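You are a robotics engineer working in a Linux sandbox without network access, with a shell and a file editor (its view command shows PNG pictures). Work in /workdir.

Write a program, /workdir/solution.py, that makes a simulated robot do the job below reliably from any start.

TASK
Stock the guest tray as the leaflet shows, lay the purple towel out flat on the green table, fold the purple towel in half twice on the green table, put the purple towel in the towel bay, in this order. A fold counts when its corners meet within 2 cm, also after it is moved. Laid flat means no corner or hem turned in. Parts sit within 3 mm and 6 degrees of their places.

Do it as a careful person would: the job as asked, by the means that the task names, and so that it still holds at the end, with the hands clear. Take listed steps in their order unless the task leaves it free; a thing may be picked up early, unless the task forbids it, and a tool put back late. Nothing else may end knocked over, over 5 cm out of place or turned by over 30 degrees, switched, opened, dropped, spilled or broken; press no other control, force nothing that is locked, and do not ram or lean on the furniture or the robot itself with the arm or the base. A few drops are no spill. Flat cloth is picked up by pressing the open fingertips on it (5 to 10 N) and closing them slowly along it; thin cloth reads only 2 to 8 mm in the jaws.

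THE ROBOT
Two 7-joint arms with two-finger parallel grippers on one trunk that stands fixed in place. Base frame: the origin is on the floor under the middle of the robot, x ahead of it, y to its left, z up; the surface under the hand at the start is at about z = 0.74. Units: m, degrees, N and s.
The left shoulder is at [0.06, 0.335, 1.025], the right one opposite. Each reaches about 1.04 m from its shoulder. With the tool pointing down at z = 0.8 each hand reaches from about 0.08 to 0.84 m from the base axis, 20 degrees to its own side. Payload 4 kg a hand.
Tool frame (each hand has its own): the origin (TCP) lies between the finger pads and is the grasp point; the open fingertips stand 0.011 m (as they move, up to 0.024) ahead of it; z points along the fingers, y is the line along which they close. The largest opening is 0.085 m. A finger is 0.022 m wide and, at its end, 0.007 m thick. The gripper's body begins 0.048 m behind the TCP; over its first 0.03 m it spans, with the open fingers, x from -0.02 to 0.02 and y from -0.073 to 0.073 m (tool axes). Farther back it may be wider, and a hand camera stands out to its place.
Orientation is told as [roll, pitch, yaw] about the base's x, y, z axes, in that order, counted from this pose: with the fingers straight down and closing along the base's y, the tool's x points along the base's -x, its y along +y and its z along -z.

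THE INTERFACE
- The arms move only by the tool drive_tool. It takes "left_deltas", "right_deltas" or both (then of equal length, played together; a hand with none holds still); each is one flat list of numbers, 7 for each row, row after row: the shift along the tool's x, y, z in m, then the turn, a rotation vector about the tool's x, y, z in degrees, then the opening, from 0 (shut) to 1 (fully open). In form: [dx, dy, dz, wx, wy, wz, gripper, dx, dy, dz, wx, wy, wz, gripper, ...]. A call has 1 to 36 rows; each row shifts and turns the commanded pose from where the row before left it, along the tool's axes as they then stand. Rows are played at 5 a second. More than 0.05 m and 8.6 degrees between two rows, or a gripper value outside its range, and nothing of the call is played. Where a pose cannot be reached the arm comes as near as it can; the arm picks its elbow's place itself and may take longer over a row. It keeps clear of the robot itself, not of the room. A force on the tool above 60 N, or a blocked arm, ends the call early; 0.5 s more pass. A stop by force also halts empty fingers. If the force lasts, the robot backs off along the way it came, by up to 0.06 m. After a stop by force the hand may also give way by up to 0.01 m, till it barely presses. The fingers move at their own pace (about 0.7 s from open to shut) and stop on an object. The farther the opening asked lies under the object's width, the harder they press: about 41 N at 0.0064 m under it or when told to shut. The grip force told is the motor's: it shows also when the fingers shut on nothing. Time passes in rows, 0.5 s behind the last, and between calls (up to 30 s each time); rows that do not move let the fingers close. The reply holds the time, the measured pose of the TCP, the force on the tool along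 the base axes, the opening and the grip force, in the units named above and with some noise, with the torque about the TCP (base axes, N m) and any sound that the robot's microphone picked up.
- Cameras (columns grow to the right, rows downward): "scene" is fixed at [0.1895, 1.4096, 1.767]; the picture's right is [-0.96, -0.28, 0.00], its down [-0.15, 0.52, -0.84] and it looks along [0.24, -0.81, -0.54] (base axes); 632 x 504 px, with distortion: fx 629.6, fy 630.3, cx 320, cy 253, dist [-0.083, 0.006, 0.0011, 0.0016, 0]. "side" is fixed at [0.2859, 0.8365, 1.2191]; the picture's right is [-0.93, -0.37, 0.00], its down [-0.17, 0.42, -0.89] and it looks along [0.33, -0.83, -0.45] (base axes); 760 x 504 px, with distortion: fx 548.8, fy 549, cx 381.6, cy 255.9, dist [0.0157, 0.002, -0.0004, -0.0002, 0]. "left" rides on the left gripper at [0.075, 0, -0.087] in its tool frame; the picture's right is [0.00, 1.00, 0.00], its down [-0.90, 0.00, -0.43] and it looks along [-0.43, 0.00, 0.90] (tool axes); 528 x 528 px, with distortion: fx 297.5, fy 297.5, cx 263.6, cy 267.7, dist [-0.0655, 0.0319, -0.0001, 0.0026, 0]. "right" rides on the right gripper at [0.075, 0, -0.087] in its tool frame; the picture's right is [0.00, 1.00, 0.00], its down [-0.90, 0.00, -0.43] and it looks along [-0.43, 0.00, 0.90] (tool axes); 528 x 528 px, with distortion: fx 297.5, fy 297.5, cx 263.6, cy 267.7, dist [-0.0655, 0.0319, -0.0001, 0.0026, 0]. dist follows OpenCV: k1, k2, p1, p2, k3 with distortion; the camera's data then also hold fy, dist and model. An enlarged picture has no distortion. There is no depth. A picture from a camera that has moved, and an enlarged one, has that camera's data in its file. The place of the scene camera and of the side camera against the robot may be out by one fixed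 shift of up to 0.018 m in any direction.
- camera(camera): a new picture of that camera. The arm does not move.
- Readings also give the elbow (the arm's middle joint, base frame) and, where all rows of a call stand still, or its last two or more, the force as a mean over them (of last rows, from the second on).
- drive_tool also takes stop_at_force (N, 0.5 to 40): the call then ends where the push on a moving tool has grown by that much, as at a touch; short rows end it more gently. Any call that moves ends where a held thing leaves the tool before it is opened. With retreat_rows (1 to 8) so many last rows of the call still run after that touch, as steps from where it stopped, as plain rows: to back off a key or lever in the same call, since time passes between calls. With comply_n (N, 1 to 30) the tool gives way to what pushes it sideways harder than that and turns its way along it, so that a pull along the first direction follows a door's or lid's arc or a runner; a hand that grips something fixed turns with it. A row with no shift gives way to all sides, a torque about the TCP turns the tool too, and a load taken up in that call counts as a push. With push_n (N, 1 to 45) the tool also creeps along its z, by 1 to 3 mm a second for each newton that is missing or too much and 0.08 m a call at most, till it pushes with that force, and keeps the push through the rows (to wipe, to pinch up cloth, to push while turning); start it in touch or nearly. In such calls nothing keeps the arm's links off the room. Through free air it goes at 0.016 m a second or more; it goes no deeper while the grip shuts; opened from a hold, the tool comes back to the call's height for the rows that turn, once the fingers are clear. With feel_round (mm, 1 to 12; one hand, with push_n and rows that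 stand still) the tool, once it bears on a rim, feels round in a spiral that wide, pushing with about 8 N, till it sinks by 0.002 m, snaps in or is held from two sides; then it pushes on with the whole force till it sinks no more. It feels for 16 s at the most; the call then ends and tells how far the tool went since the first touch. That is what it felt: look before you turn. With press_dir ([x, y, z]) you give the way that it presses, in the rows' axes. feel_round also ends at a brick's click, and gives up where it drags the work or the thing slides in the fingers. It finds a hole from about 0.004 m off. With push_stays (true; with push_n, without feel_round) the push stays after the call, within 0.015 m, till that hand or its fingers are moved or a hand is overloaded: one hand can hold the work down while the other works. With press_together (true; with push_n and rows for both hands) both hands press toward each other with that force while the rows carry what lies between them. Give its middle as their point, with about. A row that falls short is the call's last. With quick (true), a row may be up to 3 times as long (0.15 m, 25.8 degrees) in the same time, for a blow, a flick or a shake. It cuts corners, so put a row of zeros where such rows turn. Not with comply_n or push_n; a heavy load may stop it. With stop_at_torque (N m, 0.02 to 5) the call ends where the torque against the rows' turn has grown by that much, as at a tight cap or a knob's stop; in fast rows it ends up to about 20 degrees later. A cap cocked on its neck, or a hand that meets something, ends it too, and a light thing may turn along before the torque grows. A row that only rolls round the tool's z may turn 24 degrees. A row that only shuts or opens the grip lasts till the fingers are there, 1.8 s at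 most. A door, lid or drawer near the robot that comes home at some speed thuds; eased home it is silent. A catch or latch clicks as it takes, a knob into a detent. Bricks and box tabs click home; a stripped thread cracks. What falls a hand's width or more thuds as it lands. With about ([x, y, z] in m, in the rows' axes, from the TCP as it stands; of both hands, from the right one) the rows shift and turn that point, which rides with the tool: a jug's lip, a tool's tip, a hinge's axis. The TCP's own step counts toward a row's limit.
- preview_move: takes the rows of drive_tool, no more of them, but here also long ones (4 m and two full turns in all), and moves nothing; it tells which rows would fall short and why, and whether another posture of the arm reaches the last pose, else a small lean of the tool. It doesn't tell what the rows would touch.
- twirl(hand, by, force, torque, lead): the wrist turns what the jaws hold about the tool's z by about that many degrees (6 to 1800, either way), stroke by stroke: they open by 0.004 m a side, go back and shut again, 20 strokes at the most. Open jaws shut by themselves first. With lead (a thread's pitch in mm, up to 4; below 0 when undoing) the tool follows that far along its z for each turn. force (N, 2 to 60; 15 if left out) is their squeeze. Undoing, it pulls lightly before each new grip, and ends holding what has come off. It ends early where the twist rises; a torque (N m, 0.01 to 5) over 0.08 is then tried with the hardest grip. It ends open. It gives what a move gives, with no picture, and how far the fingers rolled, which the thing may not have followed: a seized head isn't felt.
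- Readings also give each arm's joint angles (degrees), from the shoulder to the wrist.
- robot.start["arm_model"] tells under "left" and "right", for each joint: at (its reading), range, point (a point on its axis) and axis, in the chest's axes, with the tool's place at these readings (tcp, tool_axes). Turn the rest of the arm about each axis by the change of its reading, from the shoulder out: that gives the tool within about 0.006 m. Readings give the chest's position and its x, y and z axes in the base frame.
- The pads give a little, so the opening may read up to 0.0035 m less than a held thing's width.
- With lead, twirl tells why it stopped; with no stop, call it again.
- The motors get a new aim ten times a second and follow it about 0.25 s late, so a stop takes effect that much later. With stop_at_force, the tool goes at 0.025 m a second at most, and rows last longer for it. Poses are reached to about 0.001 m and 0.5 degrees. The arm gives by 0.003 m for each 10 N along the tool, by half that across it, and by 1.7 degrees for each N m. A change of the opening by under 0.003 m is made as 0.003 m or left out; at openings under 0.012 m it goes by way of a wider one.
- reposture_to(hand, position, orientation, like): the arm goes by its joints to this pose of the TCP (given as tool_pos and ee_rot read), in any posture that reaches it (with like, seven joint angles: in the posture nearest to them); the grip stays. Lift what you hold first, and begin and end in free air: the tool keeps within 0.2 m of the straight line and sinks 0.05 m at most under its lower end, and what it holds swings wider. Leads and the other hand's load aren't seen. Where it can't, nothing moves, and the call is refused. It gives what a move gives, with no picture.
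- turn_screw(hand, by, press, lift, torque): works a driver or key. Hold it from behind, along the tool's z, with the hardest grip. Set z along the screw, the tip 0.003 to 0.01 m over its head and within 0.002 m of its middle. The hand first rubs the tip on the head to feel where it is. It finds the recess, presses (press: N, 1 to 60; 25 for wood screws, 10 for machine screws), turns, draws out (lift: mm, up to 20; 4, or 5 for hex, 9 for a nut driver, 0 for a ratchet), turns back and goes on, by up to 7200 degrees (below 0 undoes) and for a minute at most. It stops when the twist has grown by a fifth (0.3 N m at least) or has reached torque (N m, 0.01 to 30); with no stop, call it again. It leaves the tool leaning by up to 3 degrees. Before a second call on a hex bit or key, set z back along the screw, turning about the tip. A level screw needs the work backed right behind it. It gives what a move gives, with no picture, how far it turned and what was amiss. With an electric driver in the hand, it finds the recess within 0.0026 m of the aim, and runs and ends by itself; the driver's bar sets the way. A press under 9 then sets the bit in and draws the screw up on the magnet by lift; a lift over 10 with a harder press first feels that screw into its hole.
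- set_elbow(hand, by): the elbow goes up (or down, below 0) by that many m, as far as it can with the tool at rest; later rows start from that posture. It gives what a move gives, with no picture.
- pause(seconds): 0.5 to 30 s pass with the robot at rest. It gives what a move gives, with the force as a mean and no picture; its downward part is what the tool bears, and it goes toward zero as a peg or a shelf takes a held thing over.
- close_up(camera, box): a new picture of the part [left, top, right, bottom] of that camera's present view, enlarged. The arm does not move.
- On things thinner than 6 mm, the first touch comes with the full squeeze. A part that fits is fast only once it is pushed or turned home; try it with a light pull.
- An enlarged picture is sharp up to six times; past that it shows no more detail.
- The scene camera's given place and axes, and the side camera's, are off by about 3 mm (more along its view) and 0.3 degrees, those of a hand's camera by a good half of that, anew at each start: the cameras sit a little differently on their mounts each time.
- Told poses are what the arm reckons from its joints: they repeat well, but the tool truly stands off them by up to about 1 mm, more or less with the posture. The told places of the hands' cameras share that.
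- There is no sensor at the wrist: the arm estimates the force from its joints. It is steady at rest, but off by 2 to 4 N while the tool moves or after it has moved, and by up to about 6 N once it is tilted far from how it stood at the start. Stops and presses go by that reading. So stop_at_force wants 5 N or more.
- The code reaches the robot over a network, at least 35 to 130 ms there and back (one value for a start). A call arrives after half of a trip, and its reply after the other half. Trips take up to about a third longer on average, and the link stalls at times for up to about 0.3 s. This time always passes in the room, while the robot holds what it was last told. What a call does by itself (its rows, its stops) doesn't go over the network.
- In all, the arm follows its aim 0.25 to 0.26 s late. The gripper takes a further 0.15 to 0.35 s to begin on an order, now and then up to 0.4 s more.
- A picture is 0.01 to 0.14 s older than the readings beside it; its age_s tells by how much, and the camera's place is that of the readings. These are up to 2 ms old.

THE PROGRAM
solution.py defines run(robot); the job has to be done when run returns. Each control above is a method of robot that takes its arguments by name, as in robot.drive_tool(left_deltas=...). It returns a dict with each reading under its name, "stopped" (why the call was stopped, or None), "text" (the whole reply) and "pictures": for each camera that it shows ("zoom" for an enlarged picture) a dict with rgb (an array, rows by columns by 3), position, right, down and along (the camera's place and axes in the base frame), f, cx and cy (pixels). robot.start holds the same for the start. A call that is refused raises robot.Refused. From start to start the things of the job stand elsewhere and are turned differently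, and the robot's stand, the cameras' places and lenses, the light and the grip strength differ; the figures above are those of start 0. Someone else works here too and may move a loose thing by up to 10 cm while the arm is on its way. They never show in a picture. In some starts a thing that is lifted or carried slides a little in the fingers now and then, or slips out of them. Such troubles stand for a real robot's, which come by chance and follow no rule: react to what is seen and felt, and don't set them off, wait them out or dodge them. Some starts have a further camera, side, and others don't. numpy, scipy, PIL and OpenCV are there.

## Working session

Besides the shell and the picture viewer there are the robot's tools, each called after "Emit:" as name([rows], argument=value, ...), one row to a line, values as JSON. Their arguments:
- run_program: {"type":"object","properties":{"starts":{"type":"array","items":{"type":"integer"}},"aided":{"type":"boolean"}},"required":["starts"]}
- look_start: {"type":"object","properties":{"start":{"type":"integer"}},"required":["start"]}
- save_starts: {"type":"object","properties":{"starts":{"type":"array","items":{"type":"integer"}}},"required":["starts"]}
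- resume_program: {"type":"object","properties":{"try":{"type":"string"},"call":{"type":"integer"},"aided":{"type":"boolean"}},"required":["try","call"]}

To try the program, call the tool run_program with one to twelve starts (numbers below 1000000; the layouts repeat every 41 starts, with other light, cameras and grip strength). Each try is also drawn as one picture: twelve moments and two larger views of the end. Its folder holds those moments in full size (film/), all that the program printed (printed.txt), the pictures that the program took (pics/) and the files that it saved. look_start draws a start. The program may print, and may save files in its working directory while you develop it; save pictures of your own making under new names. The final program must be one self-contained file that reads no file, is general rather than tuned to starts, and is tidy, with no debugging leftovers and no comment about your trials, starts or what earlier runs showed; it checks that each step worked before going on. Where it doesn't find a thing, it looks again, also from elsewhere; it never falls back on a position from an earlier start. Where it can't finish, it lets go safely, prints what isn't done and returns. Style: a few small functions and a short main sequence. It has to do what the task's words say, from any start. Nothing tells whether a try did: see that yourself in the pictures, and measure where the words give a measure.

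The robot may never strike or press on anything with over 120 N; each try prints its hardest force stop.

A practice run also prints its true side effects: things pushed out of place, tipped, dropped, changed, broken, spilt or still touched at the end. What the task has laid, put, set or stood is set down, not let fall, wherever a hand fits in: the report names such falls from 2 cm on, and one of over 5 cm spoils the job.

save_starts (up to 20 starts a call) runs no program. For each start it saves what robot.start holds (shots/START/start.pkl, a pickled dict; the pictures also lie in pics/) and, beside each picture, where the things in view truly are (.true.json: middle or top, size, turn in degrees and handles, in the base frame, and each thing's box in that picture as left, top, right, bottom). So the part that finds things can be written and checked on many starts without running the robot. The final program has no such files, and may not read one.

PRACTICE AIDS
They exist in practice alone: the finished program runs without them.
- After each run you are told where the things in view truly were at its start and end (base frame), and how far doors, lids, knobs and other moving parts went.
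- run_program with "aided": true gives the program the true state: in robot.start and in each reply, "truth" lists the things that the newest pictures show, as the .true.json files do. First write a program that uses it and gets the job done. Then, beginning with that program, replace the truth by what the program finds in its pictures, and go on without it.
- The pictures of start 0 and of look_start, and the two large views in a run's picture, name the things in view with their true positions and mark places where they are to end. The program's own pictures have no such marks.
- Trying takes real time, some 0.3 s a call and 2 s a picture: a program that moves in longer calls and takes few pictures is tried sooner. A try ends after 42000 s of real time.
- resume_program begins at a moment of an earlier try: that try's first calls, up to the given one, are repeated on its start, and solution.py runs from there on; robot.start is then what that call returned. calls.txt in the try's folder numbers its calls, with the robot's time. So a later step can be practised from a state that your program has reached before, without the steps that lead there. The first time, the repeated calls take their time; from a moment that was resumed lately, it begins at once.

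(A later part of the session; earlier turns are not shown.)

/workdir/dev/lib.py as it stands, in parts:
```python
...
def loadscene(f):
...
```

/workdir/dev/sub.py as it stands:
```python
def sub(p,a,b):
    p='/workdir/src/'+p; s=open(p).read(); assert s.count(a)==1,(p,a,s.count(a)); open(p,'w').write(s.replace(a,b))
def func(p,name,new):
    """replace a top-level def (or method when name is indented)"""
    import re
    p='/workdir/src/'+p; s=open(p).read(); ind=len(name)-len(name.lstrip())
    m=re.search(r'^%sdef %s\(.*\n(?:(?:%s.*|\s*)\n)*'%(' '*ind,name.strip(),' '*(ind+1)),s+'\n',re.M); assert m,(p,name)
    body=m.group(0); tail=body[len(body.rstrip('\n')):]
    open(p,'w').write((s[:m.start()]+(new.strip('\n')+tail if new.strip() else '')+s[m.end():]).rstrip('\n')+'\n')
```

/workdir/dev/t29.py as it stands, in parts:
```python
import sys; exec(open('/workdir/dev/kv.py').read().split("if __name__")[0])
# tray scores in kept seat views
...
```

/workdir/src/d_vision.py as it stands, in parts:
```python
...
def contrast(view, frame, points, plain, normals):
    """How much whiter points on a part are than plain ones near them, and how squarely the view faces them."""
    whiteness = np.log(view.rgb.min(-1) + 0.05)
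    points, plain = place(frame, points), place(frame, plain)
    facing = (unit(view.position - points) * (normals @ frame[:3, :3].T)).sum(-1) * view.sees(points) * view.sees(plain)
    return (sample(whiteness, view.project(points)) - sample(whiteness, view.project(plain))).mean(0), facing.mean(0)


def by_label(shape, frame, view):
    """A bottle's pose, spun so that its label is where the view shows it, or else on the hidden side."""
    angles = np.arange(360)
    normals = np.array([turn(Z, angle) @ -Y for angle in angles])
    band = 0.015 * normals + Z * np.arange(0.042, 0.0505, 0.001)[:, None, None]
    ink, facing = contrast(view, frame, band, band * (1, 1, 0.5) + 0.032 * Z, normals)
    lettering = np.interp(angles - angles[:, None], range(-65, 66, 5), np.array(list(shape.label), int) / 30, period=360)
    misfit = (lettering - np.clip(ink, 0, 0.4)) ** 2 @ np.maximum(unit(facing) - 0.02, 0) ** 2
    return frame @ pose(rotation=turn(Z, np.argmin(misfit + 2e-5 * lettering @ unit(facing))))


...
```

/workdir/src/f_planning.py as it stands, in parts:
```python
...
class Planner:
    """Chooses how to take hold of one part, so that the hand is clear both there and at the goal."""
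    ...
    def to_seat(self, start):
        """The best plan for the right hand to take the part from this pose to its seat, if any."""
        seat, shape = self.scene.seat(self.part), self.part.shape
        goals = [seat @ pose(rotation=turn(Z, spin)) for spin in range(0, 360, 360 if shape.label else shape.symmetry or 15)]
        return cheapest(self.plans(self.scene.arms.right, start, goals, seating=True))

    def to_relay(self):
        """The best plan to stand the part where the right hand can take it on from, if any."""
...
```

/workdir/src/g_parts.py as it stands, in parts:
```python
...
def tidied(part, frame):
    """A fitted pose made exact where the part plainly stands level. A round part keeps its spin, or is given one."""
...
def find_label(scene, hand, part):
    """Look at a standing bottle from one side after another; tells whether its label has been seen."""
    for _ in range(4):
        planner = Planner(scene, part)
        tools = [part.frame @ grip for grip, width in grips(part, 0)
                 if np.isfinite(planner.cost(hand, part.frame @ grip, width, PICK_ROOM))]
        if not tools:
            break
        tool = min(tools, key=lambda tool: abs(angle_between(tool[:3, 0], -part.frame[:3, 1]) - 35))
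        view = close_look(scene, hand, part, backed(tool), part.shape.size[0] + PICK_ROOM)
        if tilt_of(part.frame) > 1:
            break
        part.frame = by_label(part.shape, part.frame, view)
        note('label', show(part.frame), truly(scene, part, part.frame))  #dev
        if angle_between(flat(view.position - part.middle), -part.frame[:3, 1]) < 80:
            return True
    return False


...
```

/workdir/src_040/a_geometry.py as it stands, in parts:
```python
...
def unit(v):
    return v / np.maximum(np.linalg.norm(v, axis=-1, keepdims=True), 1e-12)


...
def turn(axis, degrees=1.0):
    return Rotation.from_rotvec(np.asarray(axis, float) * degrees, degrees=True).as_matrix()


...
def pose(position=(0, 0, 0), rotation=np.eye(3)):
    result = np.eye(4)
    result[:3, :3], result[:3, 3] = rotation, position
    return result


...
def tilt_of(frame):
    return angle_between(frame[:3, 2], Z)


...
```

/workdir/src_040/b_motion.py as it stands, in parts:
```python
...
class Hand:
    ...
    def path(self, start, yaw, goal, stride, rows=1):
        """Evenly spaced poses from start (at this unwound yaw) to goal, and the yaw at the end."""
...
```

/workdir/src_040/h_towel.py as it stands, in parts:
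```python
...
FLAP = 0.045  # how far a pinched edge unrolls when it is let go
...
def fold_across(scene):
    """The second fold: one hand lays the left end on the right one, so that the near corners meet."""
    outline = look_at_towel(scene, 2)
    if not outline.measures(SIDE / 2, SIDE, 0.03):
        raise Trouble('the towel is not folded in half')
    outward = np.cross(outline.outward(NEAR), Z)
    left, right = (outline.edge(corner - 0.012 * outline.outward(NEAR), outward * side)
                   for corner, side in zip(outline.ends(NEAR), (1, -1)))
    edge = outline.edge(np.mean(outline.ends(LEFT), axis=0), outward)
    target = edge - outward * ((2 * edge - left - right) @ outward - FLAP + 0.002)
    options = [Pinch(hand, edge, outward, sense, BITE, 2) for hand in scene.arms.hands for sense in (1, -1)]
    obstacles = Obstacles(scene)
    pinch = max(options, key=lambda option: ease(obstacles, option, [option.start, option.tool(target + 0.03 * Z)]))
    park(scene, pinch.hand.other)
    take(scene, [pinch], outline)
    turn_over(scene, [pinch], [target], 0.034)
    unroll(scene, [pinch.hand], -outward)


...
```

```bash
cd /workdir && sed -n 132,232p runs/040_start33/log.txt | grep "label\|relay" | cut -c1-160; echo; grep -n -B6 -A8 "fell short" runs/040_start30/log.txt | cut -c1-330; sed -n '275,281p' runs/040_start30/calls.txt | cut -c1-200
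```

```text
[184 353 1103] relay shampoo left 0.05 [ 436. -156.  740.] yaw -15.0 tilt 0.0 grip [ 0.   0.  72.4] yaw -150.0 tilt 180.0
[198 390 1189] label [ 437.  -155.5  740. ] yaw -167.0 tilt 0.0 TRUE err [-0.   0.5  0. ] yaw -104.0 tilt 0 z 0.783
[200 396 1200] label [ 436.2 -155.4  740. ] yaw -18.0 tilt 0.0 TRUE err [-0.8  0.6  0. ] yaw -104.0 tilt 0 z 0.783
[202 401 1213] label [ 437.1 -155.3  740. ] yaw -169.0 tilt 0.0 TRUE err [0.1 0.7 0. ] yaw -104.0 tilt 0 z 0.783
[204 406 1225] label [ 436.4 -155.4  740. ] yaw -21.0 tilt 0.0 TRUE err [-0.6  0.6  0. ] yaw -104.0 tilt 0 z 0.783
[204 406 1226] relay shampoo left 0.02 [ 436. -156.  740.] yaw -15.0 tilt 0.0 grip [ 0.   0.  72.4] yaw -120.0 tilt 180.0
[219 441 1304] label [ 436.5 -155.3  740. ] yaw -167.0 tilt 0.0 TRUE err [0.5 0.7 0. ] yaw -98.0 tilt 0 z 0.783
[221 446 1315] label [ 435.9 -155.2  740. ] yaw -18.0 tilt 0.0 TRUE err [-0.1  0.8  0. ] yaw -98.0 tilt 0 z 0.783
[223 451 1326] label [ 436.6 -155.4  740. ] yaw -170.0 tilt 0.0 TRUE err [0.6 0.6 0. ] yaw -98.0 tilt 0 z 0.783
[225 456 1338] label [ 435.9 -155.3  740. ] yaw -22.0 tilt 0.0 TRUE err [-0.1  0.7  0. ] yaw -98.0 tilt 0 z 0.783
[225 456 1339] relay shampoo left 0.02 [ 436. -156.  740.] yaw -15.0 tilt 0.0 grip [ 0.   0.  72.4] yaw -120.0 tilt 180.0
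[239 488 1408] label [ 437.2 -155.   740. ] yaw -167.0 tilt 0.0 TRUE err [0.2 0.  0. ] yaw -91.0 tilt 0 z 0.783
[241 493 1419] label [ 436.4 -154.7  740. ] yaw -18.0 tilt 0.0 TRUE err [-0.6  0.3  0. ] yaw -91.0 tilt 0 z 0.783
[243 498 1430] label [ 437.1 -155.   740. ] yaw -169.0 tilt 0.0 TRUE err [0.1 0.  0. ] yaw -91.0 tilt 0 z 0.783
[245 503 1441] label [ 436.4 -154.7  740. ] yaw -20.0 tilt 0.0 TRUE err [-0.6  0.3 -0. ] yaw -91.0 tilt 0 z 0.783
[245 503 1441] relay shampoo left 0.02 [ 436. -156.  740.] yaw -15.0 tilt 0.0 grip [ 0.   0.  72.4] yaw -120.0 tilt 180.0
[275 552 1560] label [ 436.9 -156.2  740. ] yaw -166.6 tilt 0.0 TRUE err [ 0.9 -0.2  0. ] yaw -85.0 tilt 0 z 0.783
[277 557 1573] label [ 436.2 -155.4  740. ] yaw -18.6 tilt 0.0 TRUE err [ 0.2  0.6 -0. ] yaw -85.0 tilt 0 z 0.783
[279 562 1586] label [ 436.7 -156.1  740. ] yaw -170.6 tilt 0.0 TRUE err [ 0.7 -0.1  0. ] yaw -85.0 tilt 0 z 0.783
[281 568 1598] label [ 436.3 -155.7  740. ] yaw -22.6 tilt 0.0 TRUE err [0.3 0.3 0. ] yaw -85.0 tilt 0 z 0.783
[281 568 1599] relay shampoo left 0.02 [ 436. -164.  740.] yaw -15.0 tilt 0.0 grip [ 0.   0.  72.4] yaw -120.0 tilt 180.0
[295 598 1696] label [ 437.5 -164.2  740. ] yaw -78.0 tilt 0.0 TRUE err [ 0.5 -0.2  0. ] yaw -78.0 tilt 0 z 0.783
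[298 608 1727] label [ 436.8 -164.4  740. ] yaw -79.0 tilt 0.0 TRUE err [-0.2 -0.4  0. ] yaw -78.0 tilt 0 z 0.783

190-[268 526 1546] check shampoo 0.9 [9, -3, 8] 0.2 TRUE err [-0.2 -1.7  0.8] yaw -55.0 tilt 0 z 0.788
191-[269 526 1548] update body wash 1.09 [444.7 396.2 760.1] yaw -19.0 tilt 96.5
192-[269 526 1548] relay body wash left 3.82 [ 424. -216.  740.] yaw -15.0 tilt 0.0 grip [-14.5   0.   66.4] yaw 180.0 tilt 135.0
193-[273 538 1573] close body wash [np.float64(0.89), np.float64(0.68)] [447.4 396.6 756.1] yaw -166.7 tilt 91.0
194-[273 538 1573]   level 0.89 [447.4 396.5 755. ] yaw -92.8 tilt 90.0 TRUE err [ 0.3 -0.6  0. ] yaw -2.0 tilt 90 z 0.755
195-[276 544 1586] grip body wash 0.03 0.0292 16.5 [-0.5 -0.4 -0. ] r[ 0. -0. -0.] [-30.1, 59.0, 19.5, 88.5, -45.1, 80.2, 165.4]
196:[278 552 1615] stopped: the left hand fell short []
197:[278 552 1615] Trouble: Trouble('the left hand fell short')
198:[279 557 1627] stopped: the left hand fell short ["left hand out of reach, approached as far as the arm can: row 6 (row 6: the arm would meet the robot's body; short by 0.011 m and 2.0 degrees)"]
199-[281 560 1644] in hand body wash 0.86 [-1.3 -0.1  1.1] r[-0.  -0.3 -0. ] | slid 0.89 [-1.6  0.2  2.2] r[-0.1  0.4  0.1]
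200-[281 560 1644]    exp TRUE err [-1.8  0.1 -0. ] yaw -22.0 tilt 3 z 0.805 fit [-0.3  0.   0.1] y slid [ 1.1  0.2 -0.4] y
201-[283 564 1655] set down 0.6 [-0.1, 2.7, -1.5]
202-[299 582 1718] update tray 0.91 [ 638.5 -503.5  740.2] yaw -55.5 tilt 0.2
203-[299 582 1718] update board 0.91 [558.4 287.6 738.9] yaw 86.1 tilt 0.3
204-[299 582 1719] update body wash 0.88 [ 423.  -218.4  737.4] yaw -0.6 tilt 0.6
205-[303 592 1745] close body wash [np.float64(0.84), np.float64(0.67)] [ 426.7 -217.1  740.5] yaw -4.1 tilt 0.4
206-[303 592 1745]   level 0.84 [ 426.7 -216.5  740. ] yaw -4.0 tilt 0.0 TRUE err [ 0.7 -0.5  0. ] yaw -23.0 tilt 0 z 0.783
275 542.1 s drive_tool
276 543.5 s drive_tool
277 551.1 s drive_tool
278 552.5 s drive_tool
279 556.9 s drive_tool
280 560.5 s drive_tool
281 560.5 s camera
```

```bash
cd /workdir && cat > /tmp/e.py <<'E'
import sys; sys.path.insert(0,'/workdir/dev')
from sub import *
func('d_vision.py','by_label','''
def label_misfit(shape, foot, view):
    """How badly the view fits a standing bottle's lettering, for each degree of yaw. A label out of sight fits fairly."""
    angles = np.arange(360)
    normals = np.array([turn(Z, angle) @ -Y for angle in angles])
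    band = 0.015 * normals + Z * np.arange(0.042, 0.0505, 0.001)[:, None, None]
    ink, facing = contrast(view, pose(foot), band, band * (1, 1, 0.5) + 0.032 * Z, normals)
    lettering = np.interp(angles - angles[:, None], range(-65, 66, 5), np.array(list(shape.label), int) / 30, period=360)
    return (lettering - np.clip(ink, 0, 0.4)) ** 2 @ np.maximum(unit(facing) - 0.02, 0) ** 2 + 2e-5 * lettering @ unit(facing)
''')
sub('g_parts.py','''has been seen."""
    for _ in range(4):''','''has been seen."""
    misfit = np.zeros(360)
    for _ in range(4):''')
sub('g_parts.py','''        part.frame = by_label(part.shape, part.frame, view)
''','''        misfit += label_misfit(part.shape, part.frame[:3, 3], view)
        part.frame = pose(part.frame[:3, 3], turn(Z, misfit.argmin()))
''')
E
python3 /tmp/e.py; cat dev/fl.py; python3 dev/fl.py 040; python3 dev/fl.py 037;  python3 dev/fl.py 036
```

```text
# fold log: absolute motion of corners through the folds
import sys,re,glob,numpy as np
for d in sorted(glob.glob(f'/workdir/runs/{sys.argv[1]}_start*')):
    L=open(d+'/log.txt').read().split('\n'); ev=[]
    for a,b in zip(L,L[1:]):
        m=re.search(r'TOWEL (\w+)',a)
        if m and 'true' in b: ev.append((m.group(1),np.array(eval(re.search(r'true (\[\[.*\]\])',b).group(1))),re.findall(r"'(?:left|right)', ([0-9.]+)",a)))
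    print('#',d.split('/')[-1])
    for i,e in enumerate(ev):
        if e[0]=='turned' and i+1<len(ev):
            c0=ev[i-2][1]; two=len(ev[i-1][2])==2; right=(c0[2]-c0[1])*[1,1,0]; right=right/np.linalg.norm(right); ax=np.array([np.cross(right,[0,0,1]),right,[0,0,1]]).T
            f=lambda q:str(np.int32(np.round(q)).tolist()).replace(' ','')
            if two: print(' f1 w',ev[i-1][2],'B,C onward: pinch',f(((ev[i-1][1]-c0)@ax)[1:3,0]),'turn',f(((e[1]-c0)@ax)[1:3,0]),'rel',f(((ev[i+1][1]-c0)@ax)[1:3,0]),'| A-B0,D-C0 held',f((e[1][[0,3]]-c0[1:3])@ax[:,:2]),'end',f((ev[i+1][1][[0,3]]-c0[1:3])@ax[:,:2]))
            else: print(' f2 w',ev[i-1][2],'pinch AB',f((ev[i-1][1]-c0)[:2]@ax),'held-C0',f((e[1]-c0[2])@ax),'end-C0',f((ev[i+1][1]-c0[2])@ax[:,:2]))
    # pairwise spreads before and after the stow, in the packet's axes
    for name in ('look','stowed'):
        e=[x for x in ev if x[0]==name][-1:]
        if e:
            c=e[0][1]; D=np.linalg.norm(c[:,None,:2]-c[None,:,:2],axis=-1); print(' ',name,'AB CD AD BC AC BD',np.int32(np.round([D[0,1],D[2,3],D[0,3],D[1,2],D[0,2],D[1,3]])).tolist(),'z',(c[:,2]-740).tolist(),end='')
    print(''.join('\n  '+l[:200] for l in L if 'stopped' in l or 'Trouble' in l))
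# 040_start28
 f1 w ['0.0044', '0.0044'] B,C onward: pinch [-4,0] turn [-4,0] rel [-4,1] | A-B0,D-C0 held [[-44,11],[-42,4]] end [[1,5],[3,4]]
 f2 w ['0.0076'] pinch AB [[-11,7,12],[-28,7,0]] held-C0 [[8,-12,57],[-8,-65,33],[0,1,0],[4,5,13]] end-C0 [[11,14],[4,8],[0,1],[5,5]]
  look AB CD AD BC AC BD [9, 6, 11, 8, 17, 3] z [11, 23, 3, 8]  stowed AB CD AD BC AC BD [7, 10, 17, 9, 15, 11] z [9, 25, 8, 11]
# 040_start30
 f1 w ['0.0044', '0.0044'] B,C onward: pinch [0,0] turn [0,0] rel [-1,2] | A-B0,D-C0 held [[-42,10],[-44,5]] end [[3,7],[-1,5]]
 f2 w ['0.0071'] pinch AB [[-8,13,22],[-29,4,-1]] held-C0 [[-1,-15,60],[-18,-66,24],[0,0,0],[-2,5,16]] end-C0 [[-2,15],[-6,8],[0,0],[1,5]]
  look AB CD AD BC AC BD [8, 5, 10, 10, 15, 8] z [10, 23, 3, 8]  stowed AB CD AD BC AC BD [8, 10, 11, 13, 18, 4] z [15, 23, 8, 12]
  [127 265 832] Trouble: Trouble('the tray is no longer where it was')
  [278 552 1615] stopped: the left hand fell short []
  [278 552 1615] Trouble: Trouble('the left hand fell short')
  [279 557 1627] stopped: the left hand fell short ["left hand out of reach, approached as far as the arm can: row 6 (row 6: the arm would meet the robot's body; short by 0.011 m and 2.0 degrees)"]
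# 040_start31
 f1 w ['0.0079', '0.0056'] B,C onward: pinch [-3,0] turn [-3,1] rel [-3,2] | A-B0,D-C0 held [[-45,14],[-44,7]] end [[-9,14],[-1,3]]
 f2 w ['0.0076'] pinch AB [[-4,27,25],[-27,3,0]] held-C0 [[-2,-11,51],[-14,-82,24],[1,1,0],[-1,4,15]] end-C0 [[3,5],[11,-1],[2,1],[1,4]]
  look AB CD AD BC AC BD [10, 3, 2, 9, 4, 11] z [14, 20, 3, 8]  stowed AB CD AD BC AC BD [14, 9, 4, 13, 10, 16] z [17, 24, 8, 11]
# 040_start33
 f1 w ['0.0039', '0.0048'] B,C onward: pinch [0,0] turn [0,2] rel [0,4] | A-B0,D-C0 held [[-42,9],[-41,9]] end [[8,8],[0,10]]
 f2 w ['0.0072'] pinch AB [[-5,40,34],[-34,7,0]] held-C0 [[-1,-11,63],[-23,-69,25],[0,-1,0],[-4,7,17]] end-C0 [[2,16],[-7,11],[0,-1],[-1,7]]
  look AB CD AD BC AC BD [11, 8, 9, 14, 17, 7] z [11, 24, 3, 8]  stowed AB CD AD BC AC BD [8, 14, 9, 10, 13, 4] z [14, 27, 8, 10]
  [257 526 1492] Trouble: Trouble('the shampoo could not be stood up')
# 040_start34
 f1 w ['0.0073', '0.0043'] B,C onward: pinch [0,-1] turn [0,-1] rel [0,-1] | A-B0,D-C0 held [[-44,13],[-44,2]] end [[2,4],[2,2]]
 f2 w ['0.0081'] pinch AB [[-16,5,13],[-28,1,0]] held-C0 [[3,-14,51],[-12,-78,24],[1,1,0],[4,1,10]] end-C0 [[8,9],[3,-6],[1,1],[4,1]]
  look AB CD AD BC AC BD [16, 3, 9, 7, 11, 7] z [13, 27, 3, 8]  stowed AB CD AD BC AC BD [13, 11, 4, 1, 12, 12] z [16, 28, 8, 11]
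# 040_start35
 f1 w ['0.0045', '0.006'] B,C onward: pinch [0,0] turn [-1,3] rel [-1,4] | A-B0,D-C0 held [[-45,14],[-40,7]] end [[-3,8],[1,6]]
 f2 w ['0.0085'] pinch AB [[-6,6,12],[-37,6,10]] held-C0 [[2,-8,56],[-33,-77,24],[1,1,0],[-1,6,15]] end-C0 [[6,19],[-1,16],[1,1],[1,7]]
  look AB CD AD BC AC BD [7, 6, 13, 15, 18, 9] z [11, 25, 3, 8]  stowed AB CD AD BC AC BD [7, 11, 9, 21, 19, 11] z [15, 24, 8, 12]
  [167 305 1024] Trouble: Trouble('the soap dish lies the other way round')
  [211 390 1278] Trouble: Trouble('the soap dish lies the other way round')
# 040_start40
 f1 w ['0.0043', '0.0056'] B,C onward: pinch [-1,0] turn [-1,1] rel [-2,2] | A-B0,D-C0 held [[-45,12],[-44,6]] end [[1,9],[-2,4]]
 f2 w ['0.0079'] pinch AB [[-7,2,8],[-21,-1,0]] held-C0 [[2,-9,46],[-16,-77,23],[1,0,0],[-2,4,14]] end-C0 [[6,4],[2,0],[1,0],[0,4]]
  look AB CD AD BC AC BD [6, 4, 6, 1, 6, 4] z [13, 22, 3, 8]  stowed AB CD AD BC AC BD [5, 16, 7, 10, 15, 7] z [15, 24, 8, 10]
  [135 249 775] Trouble: Trouble('the soap dish lies the other way round')
  [165 302 914] Trouble: Trouble('the soap dish lies the other way round')
# 037_start26
 f1 w ['0.0056', '0.006'] B,C onward: pinch [-2,-2] turn [-2,-1] rel [-2,-1] | A-B0,D-C0 held [[-45,15],[-43,2]] end [[-1,14],[-3,2]]
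 f2 w ['0.0076'] pinch AB [[-3,8,13],[-23,2,0]] held-C0 [[-1,-25,58],[-22,-85,25],[0,0,0],[-2,-1,18]] end-C0 [[2,4],[-4,3],[0,0],[1,0]]
  look AB CD AD BC AC BD [6, 1, 4, 5, 4, 6] z [14, 24, 3, 9]  stowed AB CD AD BC AC BD [9, 10, 4, 5, 14, 5] z [17, 27, 8, 12]
# 037_start27
 f1 w ['0.0044', '0.0044'] B,C onward: pinch [0,-1] turn [0,-1] rel [1,-1] | A-B0,D-C0 held [[-44,8],[-44,2]] end [[1,6],[-3,6]]
 f2 w ['0.0076'] pinch AB [[-10,3,7],[-26,1,-1]] held-C0 [[4,-28,61],[-22,-85,23],[-1,-1,0],[-2,2,17]] end-C0 [[5,11],[2,0],[-1,-1],[0,3]]
  look AB CD AD BC AC BD [11, 4, 9, 3, 13, 4] z [12, 24, 3, 8]  stowed AB CD AD BC AC BD [9, 13, 4, 5, 15, 8] z [16, 27, 8, 11]
  [79 150 430] stopped: stopped in row 12 (left hand): the held thing left the tool; the commanded pose is now the measured one []
  [79 150 430] Trouble: Trouble('stopped in row 12 (left hand): the held thing left the tool; the commanded pose is now the measured one')
  [275 494 1368] stopped: stopped in row 5 (right hand): the held thing left the tool; the commanded pose is now the measured one []
  [275 494 1368] Trouble: Trouble('stopped in row 5 (right hand): the held thing left the tool; the commanded pose is now the measured one')
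# 037_start30

  [147 246 707] Trouble: Trouble('the toothbrush box would not go into its seat')
  [225 350 1043] Trouble: Trouble('the toothbrush box would not go into its seat')
  [303 454 1385] Trouble: Trouble('the toothbrush box would not go into its seat')
  [381 560 1753] Trouble: Trouble('the toothbrush box would not go into its seat')
  [460 667 2123] Trouble: Trouble('the toothbrush box would not go into its seat')
  [538 773 2526] Trouble: Trouble('the toothbrush box would not go into its seat')
# 037_start34

  [142 242 691] Trouble: Trouble('the toothbrush box would not go into its seat')
  [200 344 987] Trouble: Trouble('the tray is no longer where it was')
  [218 372 1100] Trouble: Trouble('neither hand can get at the toothbrush box')
  [228 393 1130] Trouble: Trouble('neither hand can get at the toothbrush box')
  [238 403 1169] Trouble: Trouble('neither hand can get at the toothbrush box')
  [248 413 1206] Trouble: Trouble('neither hand can get at the toothbrush box')
  [258 423 1234] Trouble: Trouble('neither hand can get at the toothbrush box')
# 037_start35

  [197 294 919] Trouble: Trouble('the toothbrush box would not go into its seat')
  [207 313 976] stopped: the right hand fell short ['left hand out of reach, approached as far as the arm can: row 7 (row 7: the arm would meet the other arm; short by 0.007 m and 1.0 degrees)']
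  [207 313 976] Trouble: Trouble('the right hand fell short')
  [208 313 978] stopped: the left hand fell short ['left hand out of reach, approached as far as the arm can: row 1 (row 1: the arm would meet the other arm; short by 0.026 m and 2.0 degrees)']
  [208 313 978] Trouble: Trouble('the left hand fell short')
  [276 394 1236] Trouble: Trouble('the toothbrush box would not go into its seat')
  [352 486 1549] Trouble: Trouble('the toothbrush box would not go into its seat')
  [362 505 1606] stopped: the right hand fell short ['left hand out of reach, approached as far as the arm can: row 7 (row 7: the arm would meet the other arm; short by 0.01 m and 1.0 degrees)']
  [362 505 1606] Trouble: Trouble('the right hand fell short')
# 037_start36
 f1 w ['0.0063', '0.0056'] B,C onward: pinch [-1,0] turn [-1,0] rel [-1,1] | A-B0,D-C0 held [[-46,14],[-44,5]] end [[-5,9],[-5,4]]
 f2 w ['0.008'] pinch AB [[-6,6,7],[-28,2,0]] held-C0 [[0,-24,56],[-25,-89,22],[0,0,0],[-4,3,19]] end-C0 [[5,5],[1,0],[1,0],[0,4]]
  look AB CD AD BC AC BD [6, 4, 5, 0, 6, 4] z [13, 21, 3, 8]  stowed AB CD AD BC AC BD [8, 10, 10, 8, 12, 13] z [16, 24, 8, 12]
  [128 261 728] Trouble: Trouble('the tray is no longer where it was')
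  [157 317 887] Trouble: Trouble('the tray is no longer where it was')
# 037_start39
 f1 w ['0.0056', '0.008'] B,C onward: pinch [-1,0] turn [-1,1] rel [-2,4] | A-B0,D-C0 held [[-44,14],[-42,7]] end [[6,11],[2,8]]
 f2 w ['0.0076'] pinch AB [[-9,20,28],[-30,6,0]] held-C0 [[-4,-6,61],[-18,-59,32],[0,1,0],[-1,9,17]] end-C0 [[-1,20],[-12,20],[1,0],[2,9]]
  look AB CD AD BC AC BD [11, 9, 11, 24, 20, 18] z [10, 20, 3, 8]  stowed AB CD AD BC AC BD [9, 12, 1, 10, 11, 8] z [18, 25, 8, 12]
# 036_start10
 f1 w ['0.004', '0.0044'] B,C onward: pinch [0,0] turn [0,0] rel [0,1] | A-B0,D-C0 held [[-46,12],[-43,3]] end [[-3,9],[0,4]]
 f2 w ['0.008'] pinch AB [[-5,8,10],[-23,3,0]] held-C0 [[6,-18,55],[-19,-86,23],[0,0,0],[0,3,18]] end-C0 [[9,7],[11,-2],[0,0],[3,3]]
  look AB CD AD BC AC BD [10, 4, 7, 11, 11, 10] z [13, 22, 3, 8]  stowed AB CD AD BC AC BD [23, 6, 9, 17, 7, 14] z [14, 35, 8, 13]
  [18 37 98] stopped: stopped in row 7 (left hand): the held thing left the tool; the commanded pose is now the measured one []
  [18 37 98] Trouble: Trouble('stopped in row 7 (left hand): the held thing left the tool; the commanded pose is now the measured one')
  [176 307 803] stopped: stopped in row 7 (left hand): the held thing left the tool; the commanded pose is now the measured one []
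  [176 307 803] Trouble: Trouble('stopped in row 7 (left hand): the held thing left the tool; the commanded pose is now the measured one')
# 036_start15
 f1 w ['0.0043', '0.006'] B,C onward: pinch [-1,-1] turn [-1,-1] rel [-1,-1] | A-B0,D-C0 held [[-47,7],[-45,-1]] end [[-4,4],[0,-2]]
 f2 w ['0.0079'] pinch AB [[-10,6,1],[-23,4,0]] held-C0 [[4,-33,56],[-10,-87,24],[0,0,0],[2,-3,12]] end-C0 [[5,-1],[2,-13],[0,0],[3,-3]]
  look AB CD AD BC AC BD [15, 10, 5, 12, 6, 20] z [19, 40, 8, 11]
  [286 517 1500] stopped: the right hand fell short []
  [286 517 1500] Trouble: Trouble('the right hand fell short')
  [288 521 1518] stopped: the right hand fell short []
  [288 521 1518] Trouble: Trouble('the right hand fell short')
  [390 727 2556] stopped: the right hand fell short ['right hand out of reach, approached as far as the arm can: row 11 (row 11: joint 4 at its end (1 is at the shoulder); short by 0.009 m and 0.0 degre
  [390 727 2556] Trouble: Trouble('the right hand fell short')
  [410 759 2640] stopped: the right hand fell short ['right hand out of reach, approached as far as the arm can: row 1 (row 1: joint 4 at its end (1 is at the shoulder); short by 0.014 m and 0.0 degrees
  [410 759 2640] Trouble: Trouble('the right hand fell short')
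  [431 797 2728] stopped: the right hand fell short ['right hand out of reach, approached as far as the arm can: row 1 (row 1: joint 4 at its end (1 is at the shoulder); short by 0.012 m and 0.0 degrees
  [431 797 2728] Trouble: Trouble('the right hand fell short')
# 036_start2
 f1 w ['0.0046', '0.0046'] B,C onward: pinch [0,0] turn [0,0] rel [-2,1] | A-B0,D-C0 held [[-47,13],[-46,2]] end [[1,9],[-5,2]]
 f2 w ['0.0063'] pinch AB [[-11,10,15],[-26,6,0]] held-C0 [[-3,-16,58],[-15,-71,23],[0,2,0],[-5,2,17]] end-C0 [[2,11],[0,2],[0,2],[-1,2]]
  look AB CD AD BC AC BD [9, 1, 9, 0, 9, 1] z [12, 23, 3, 9]  stowed AB CD AD BC AC BD [11, 4, 7, 10, 6, 14] z [18, 27, 8, 13]
  [318 605 2233] Trouble: Trouble('the towel does not lie flat')
# 036_start24
 f1 w ['0.0044', '0.004'] B,C onward: pinch [0,0] turn [0,1] rel [-1,3] | A-B0,D-C0 held [[-49,17],[-44,4]] end [[-5,11],[-3,5]]
 f2 w ['0.0072'] pinch AB [[-4,17,19],[-24,3,0]] held-C0 [[1,-31,58],[-17,-88,24],[1,0,0],[-5,3,12]] end-C0 [[1,6],[2,-1],[1,0],[-3,3]]
  look AB CD AD BC AC BD [7, 5, 5, 1, 6, 6] z [13, 23, 3, 8]  stowed AB CD AD BC AC BD [6, 16, 5, 5, 11, 11] z [18, 27, 8, 13]
  [14 22 84] Trouble: Trouble('the cup is no longer where it was')
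  [271 458 1342] stopped: stopped in row 5 (left hand): the held thing left the tool; the commanded pose is now the measured one []
  [271 458 1342] Trouble: Trouble('stopped in row 5 (left hand): the held thing left the tool; the commanded pose is now the measured one')
# 036_start27

  [18 36 116] stopped: stopped in row 22 (left hand): the held thing left the tool; the commanded pose is now the measured one []
  [18 36 116] Trouble: Trouble('stopped in row 22 (left hand): the held thing left the tool; the commanded pose is now the measured one')
  [32 59 180] Trouble: Trouble('the cup lies otherwise than it seemed')
  [64 130 359] stopped: stopped in row 13 (left hand): the arm was blocked (forearm on something outside); the commanded pose is now the measured one []
  [64 130 359] Trouble: Trouble('stopped in row 13 (left hand): the arm was blocked (forearm on something outside); the commanded pose is now the measured one')
  [65 133 366] stopped: stopped in row 8 (left hand): the arm was blocked (forearm on something outside); the commanded pose is now the measured one []
  [66 135 374] stopped: stopped in row 9 (left hand): the arm was blocked (forearm on something outside); the commanded pose is now the measured one []
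  [166 297 804] stopped: stopped in row 9 (left hand): the held thing left the tool; the commanded pose is now the measured one []
  [166 297 804] Trouble: Trouble('stopped in row 9 (left hand): the held thing left the tool; the commanded pose is now the measured one')
  [179 323 869] stopped: the right hand fell short ['right hand out of reach, approached as far as the arm can: row 19 (row 19: the arm would meet the other arm; short by 0.011 m and 2.0 degrees)']
  [179 323 869] Trouble: Trouble('the right hand fell short')
  [181 327 877] stopped: the right hand fell short ['right hand out of reach, approached as far as the arm can: row 2 (row 2: the arm would meet the other arm; short by 0.017 m and 0.0 degrees)']
  [181 327 877] Trouble: Trouble('the right hand fell short')
  [183 329 880] stopped: the right hand fell short ['right hand out of reach, approached as far as the arm can: row 1 (row 1: the arm would meet the other arm; short by 0.008 m and 0.0 degrees)']
  [183 329 880] Trouble: Trouble('the right hand fell short')
  [185 331 884] stopped: the right hand fell short ['right hand out of reach, approached as far as the arm can: row 1 (row 1: the arm would meet the other arm; short by 0.017 m and 0.0 degrees)']
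  [185 331 884] Trouble: Trouble('the right hand fell short')
  [187 333 888] stopped: the right hand fell short ['right hand out of reach, approached as far as the arm can: row 1 (row 1: the arm would meet the other arm; short by 0.017 m and 0.0 degrees)']
  [187 333 888] Trouble: Trouble('the right hand fell short')
  [190 336 895] stopped: the right hand fell short ['right hand out of reach, approached as far as the arm can: row 1 (row 1: the arm would meet the other arm; short by 0.017 m and 0.0 degrees)']
# 036_start3
 f1 w ['0.0044', '0.0039'] B,C onward: pinch [0,-2] turn [0,-2] rel [0,-2] | A-B0,D-C0 held [[-47,9],[-44,-1]] end [[-1,5],[0,1]]
 f2 w ['0.0073'] pinch AB [[-9,12,13],[-25,5,-2]] held-C0 [[7,-25,56],[-5,-74,23],[1,1,0],[4,0,12]] end-C0 [[6,10],[9,-6],[1,1],[5,0]]
  look AB CD AD BC AC BD [16, 4, 10, 11, 10, 7] z [12, 23, 3, 8]  stowed AB CD AD BC AC BD [14, 9, 7, 7, 16, 7] z [16, 26, 8, 13]
# 036_start7
 f1 w ['0.0067', '0.0047'] B,C onward: pinch [-4,-1] turn [-4,0] rel [-5,1] | A-B0,D-C0 held [[-46,12],[-45,6]] end [[-16,13],[-7,5]]
 f2 w ['0.0073'] pinch AB [[4,19,12],[-27,2,0]] held-C0 [[-1,-54,57],[-20,-104,22],[1,1,0],[-7,4,18]] end-C0 [[0,-15],[6,-19],[2,1],[-4,5]]
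  look AB CD AD BC AC BD [7, 7, 21, 21, 16, 26] z [16, 23, 3, 14]  stowed AB CD AD BC AC BD [9, 13, 26, 19, 13, 32] z [19, 26, 8, 15]
  [14 22 82] Trouble: Trouble('the cup is no longer where it was')
  [32 51 164] stopped: stopped in row 29 (left hand): the held thing left the tool; the commanded pose is now the measured one []
  [32 51 164] Trouble: Trouble('stopped in row 29 (left hand): the held thing left the tool; the commanded pose is now the measured one')
  [257 454 1315] Trouble: Trouble('the soap does not sit in its place')
  [275 481 1391] Trouble: Trouble('the fingers missed the soap')
  [293 508 1465] Trouble: Trouble('the fingers missed the soap')
  [307 527 1524] Trouble: Trouble('the soap lies otherwise than it seemed')
  [321 548 1578] Trouble: Trouble('the soap lies otherwise than it seemed')
  [383 673 1915] stopped: the right hand fell short ['right hand out of reach, approached as far as the arm can: row 26 (row 26: joint 7 at its end (1 is at the shoulder); short by 0.019 m and 0.0 degre
  [383 673 1915] Trouble: Trouble('the right hand fell short')
  [384 674 1919] stopped: the right hand fell short ['right hand out of reach, approached as far as the arm can: row 2 (row 2: joint 7 at its end (1 is at the shoulder); short by 0.009 m and 0.0 degrees
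  [418 740 2092] Trouble: Trouble('something is in the way of the shampoo')
  [474 856 2415] stopped: stopped in row 9 (left hand): the held thing left the tool; the commanded pose is now the measured one []
  [474 856 2415] Trouble: Trouble('stopped in row 9 (left hand): the held thing left the tool; the commanded pose is now the measured one')
```

```bash
cd /workdir && cat > /tmp/e.py <<'E'
import sys; sys.path.insert(0,'/workdir/dev')
from sub import *
sub('h_towel.py',"@ outward - FLAP + 0.002)","@ outward - FLAP - 0.001)")
E
python3 /tmp/e.py; ./build.sh; cat > dev/t48.py <<'E'
import sys; sys.path.insert(0,'dev')
from lib import *
for s in (30,34,35,40,28,33,31):
    sc=loadscene(sorted(glob.glob(f'runs/040_start{s}/s*.pkl'))[0]); out=[]
    for part in sc.parts:
        t=time.time()
        part.frame=tidied(part,part.frame)
        pl=Planner(sc,part)
        p=pl.to_relay()
        o=p and pl.to_seat(p.goal)
        out.append('%s %s/%s/%d'%(part.name[:4],p and round(p.cost,1),o and round(o.cost,1),o and 180-tilt_of(o.grip) or 0))
        if o: part.frame=o.goal; part.seated=True
    print(s,' | '.join(out))
E
python3 dev/t48.py
```

```text
1956 solution.py
30 cup 0.1/0.5/0 | lid 0.0/0.8/0 | toot 0.1/1.4/14 | toot 0.1/4.8/30 | soap 0.6/3.5/0 | soap 0.1/2.8/0 | sham 0.0/0.8/0 | body 3.8/1.5/14
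34 cup 0.4/0.5/0 | lid 0.0/0.7/0 | toot 0.2/2.0/14 | toot 0.1/2.6/14 | soap 2.3/3.4/0 | soap 0.1/2.7/0 | sham 0.0/0.9/0 | body 0.0/2.1/14
35 cup 0.2/0.2/0 | lid 0.0/0.5/0 | toot 0.1/0.3/0 | toot 0.1/1.3/0 | soap 1.9/3.2/0 | soap 0.3/2.4/0 | sham 0.4/0.5/0 | body 0.0/1.6/14
40 cup 0.0/0.2/0 | lid 0.0/0.5/0 | toot 0.1/0.3/0 | toot 0.1/1.3/0 | soap 1.7/3.2/0 | soap 0.3/2.4/0 | sham 0.3/0.5/0 | body 0.1/1.5/14
28 cup 1.0/0.7/0 | lid 0.0/0.9/0 | toot 0.1/1.0/0 | toot 0.1/1.7/0 | soap 0.9/6.8/0 | soap 0.3/6.1/0 | sham 0.1/1.7/0 | body 0.3/1.6/14
33 cup 0.0/0.5/0 | lid 0.2/0.7/0 | toot 0.1/0.6/0 | toot 0.1/2.4/14 | soap 2.0/3.4/0 | soap 0.2/2.7/0 | sham 0.0/0.7/0 | body 0.3/1.5/14
31 cup 0.2/0.4/0 | lid 0.0/0.7/0 | toot 0.1/0.5/0 | toot 0.1/1.6/0 | soap 0.9/3.4/0 | soap 0.2/2.7/0 | sham 0.0/0.7/0 | body 0.3/1.6/14
```

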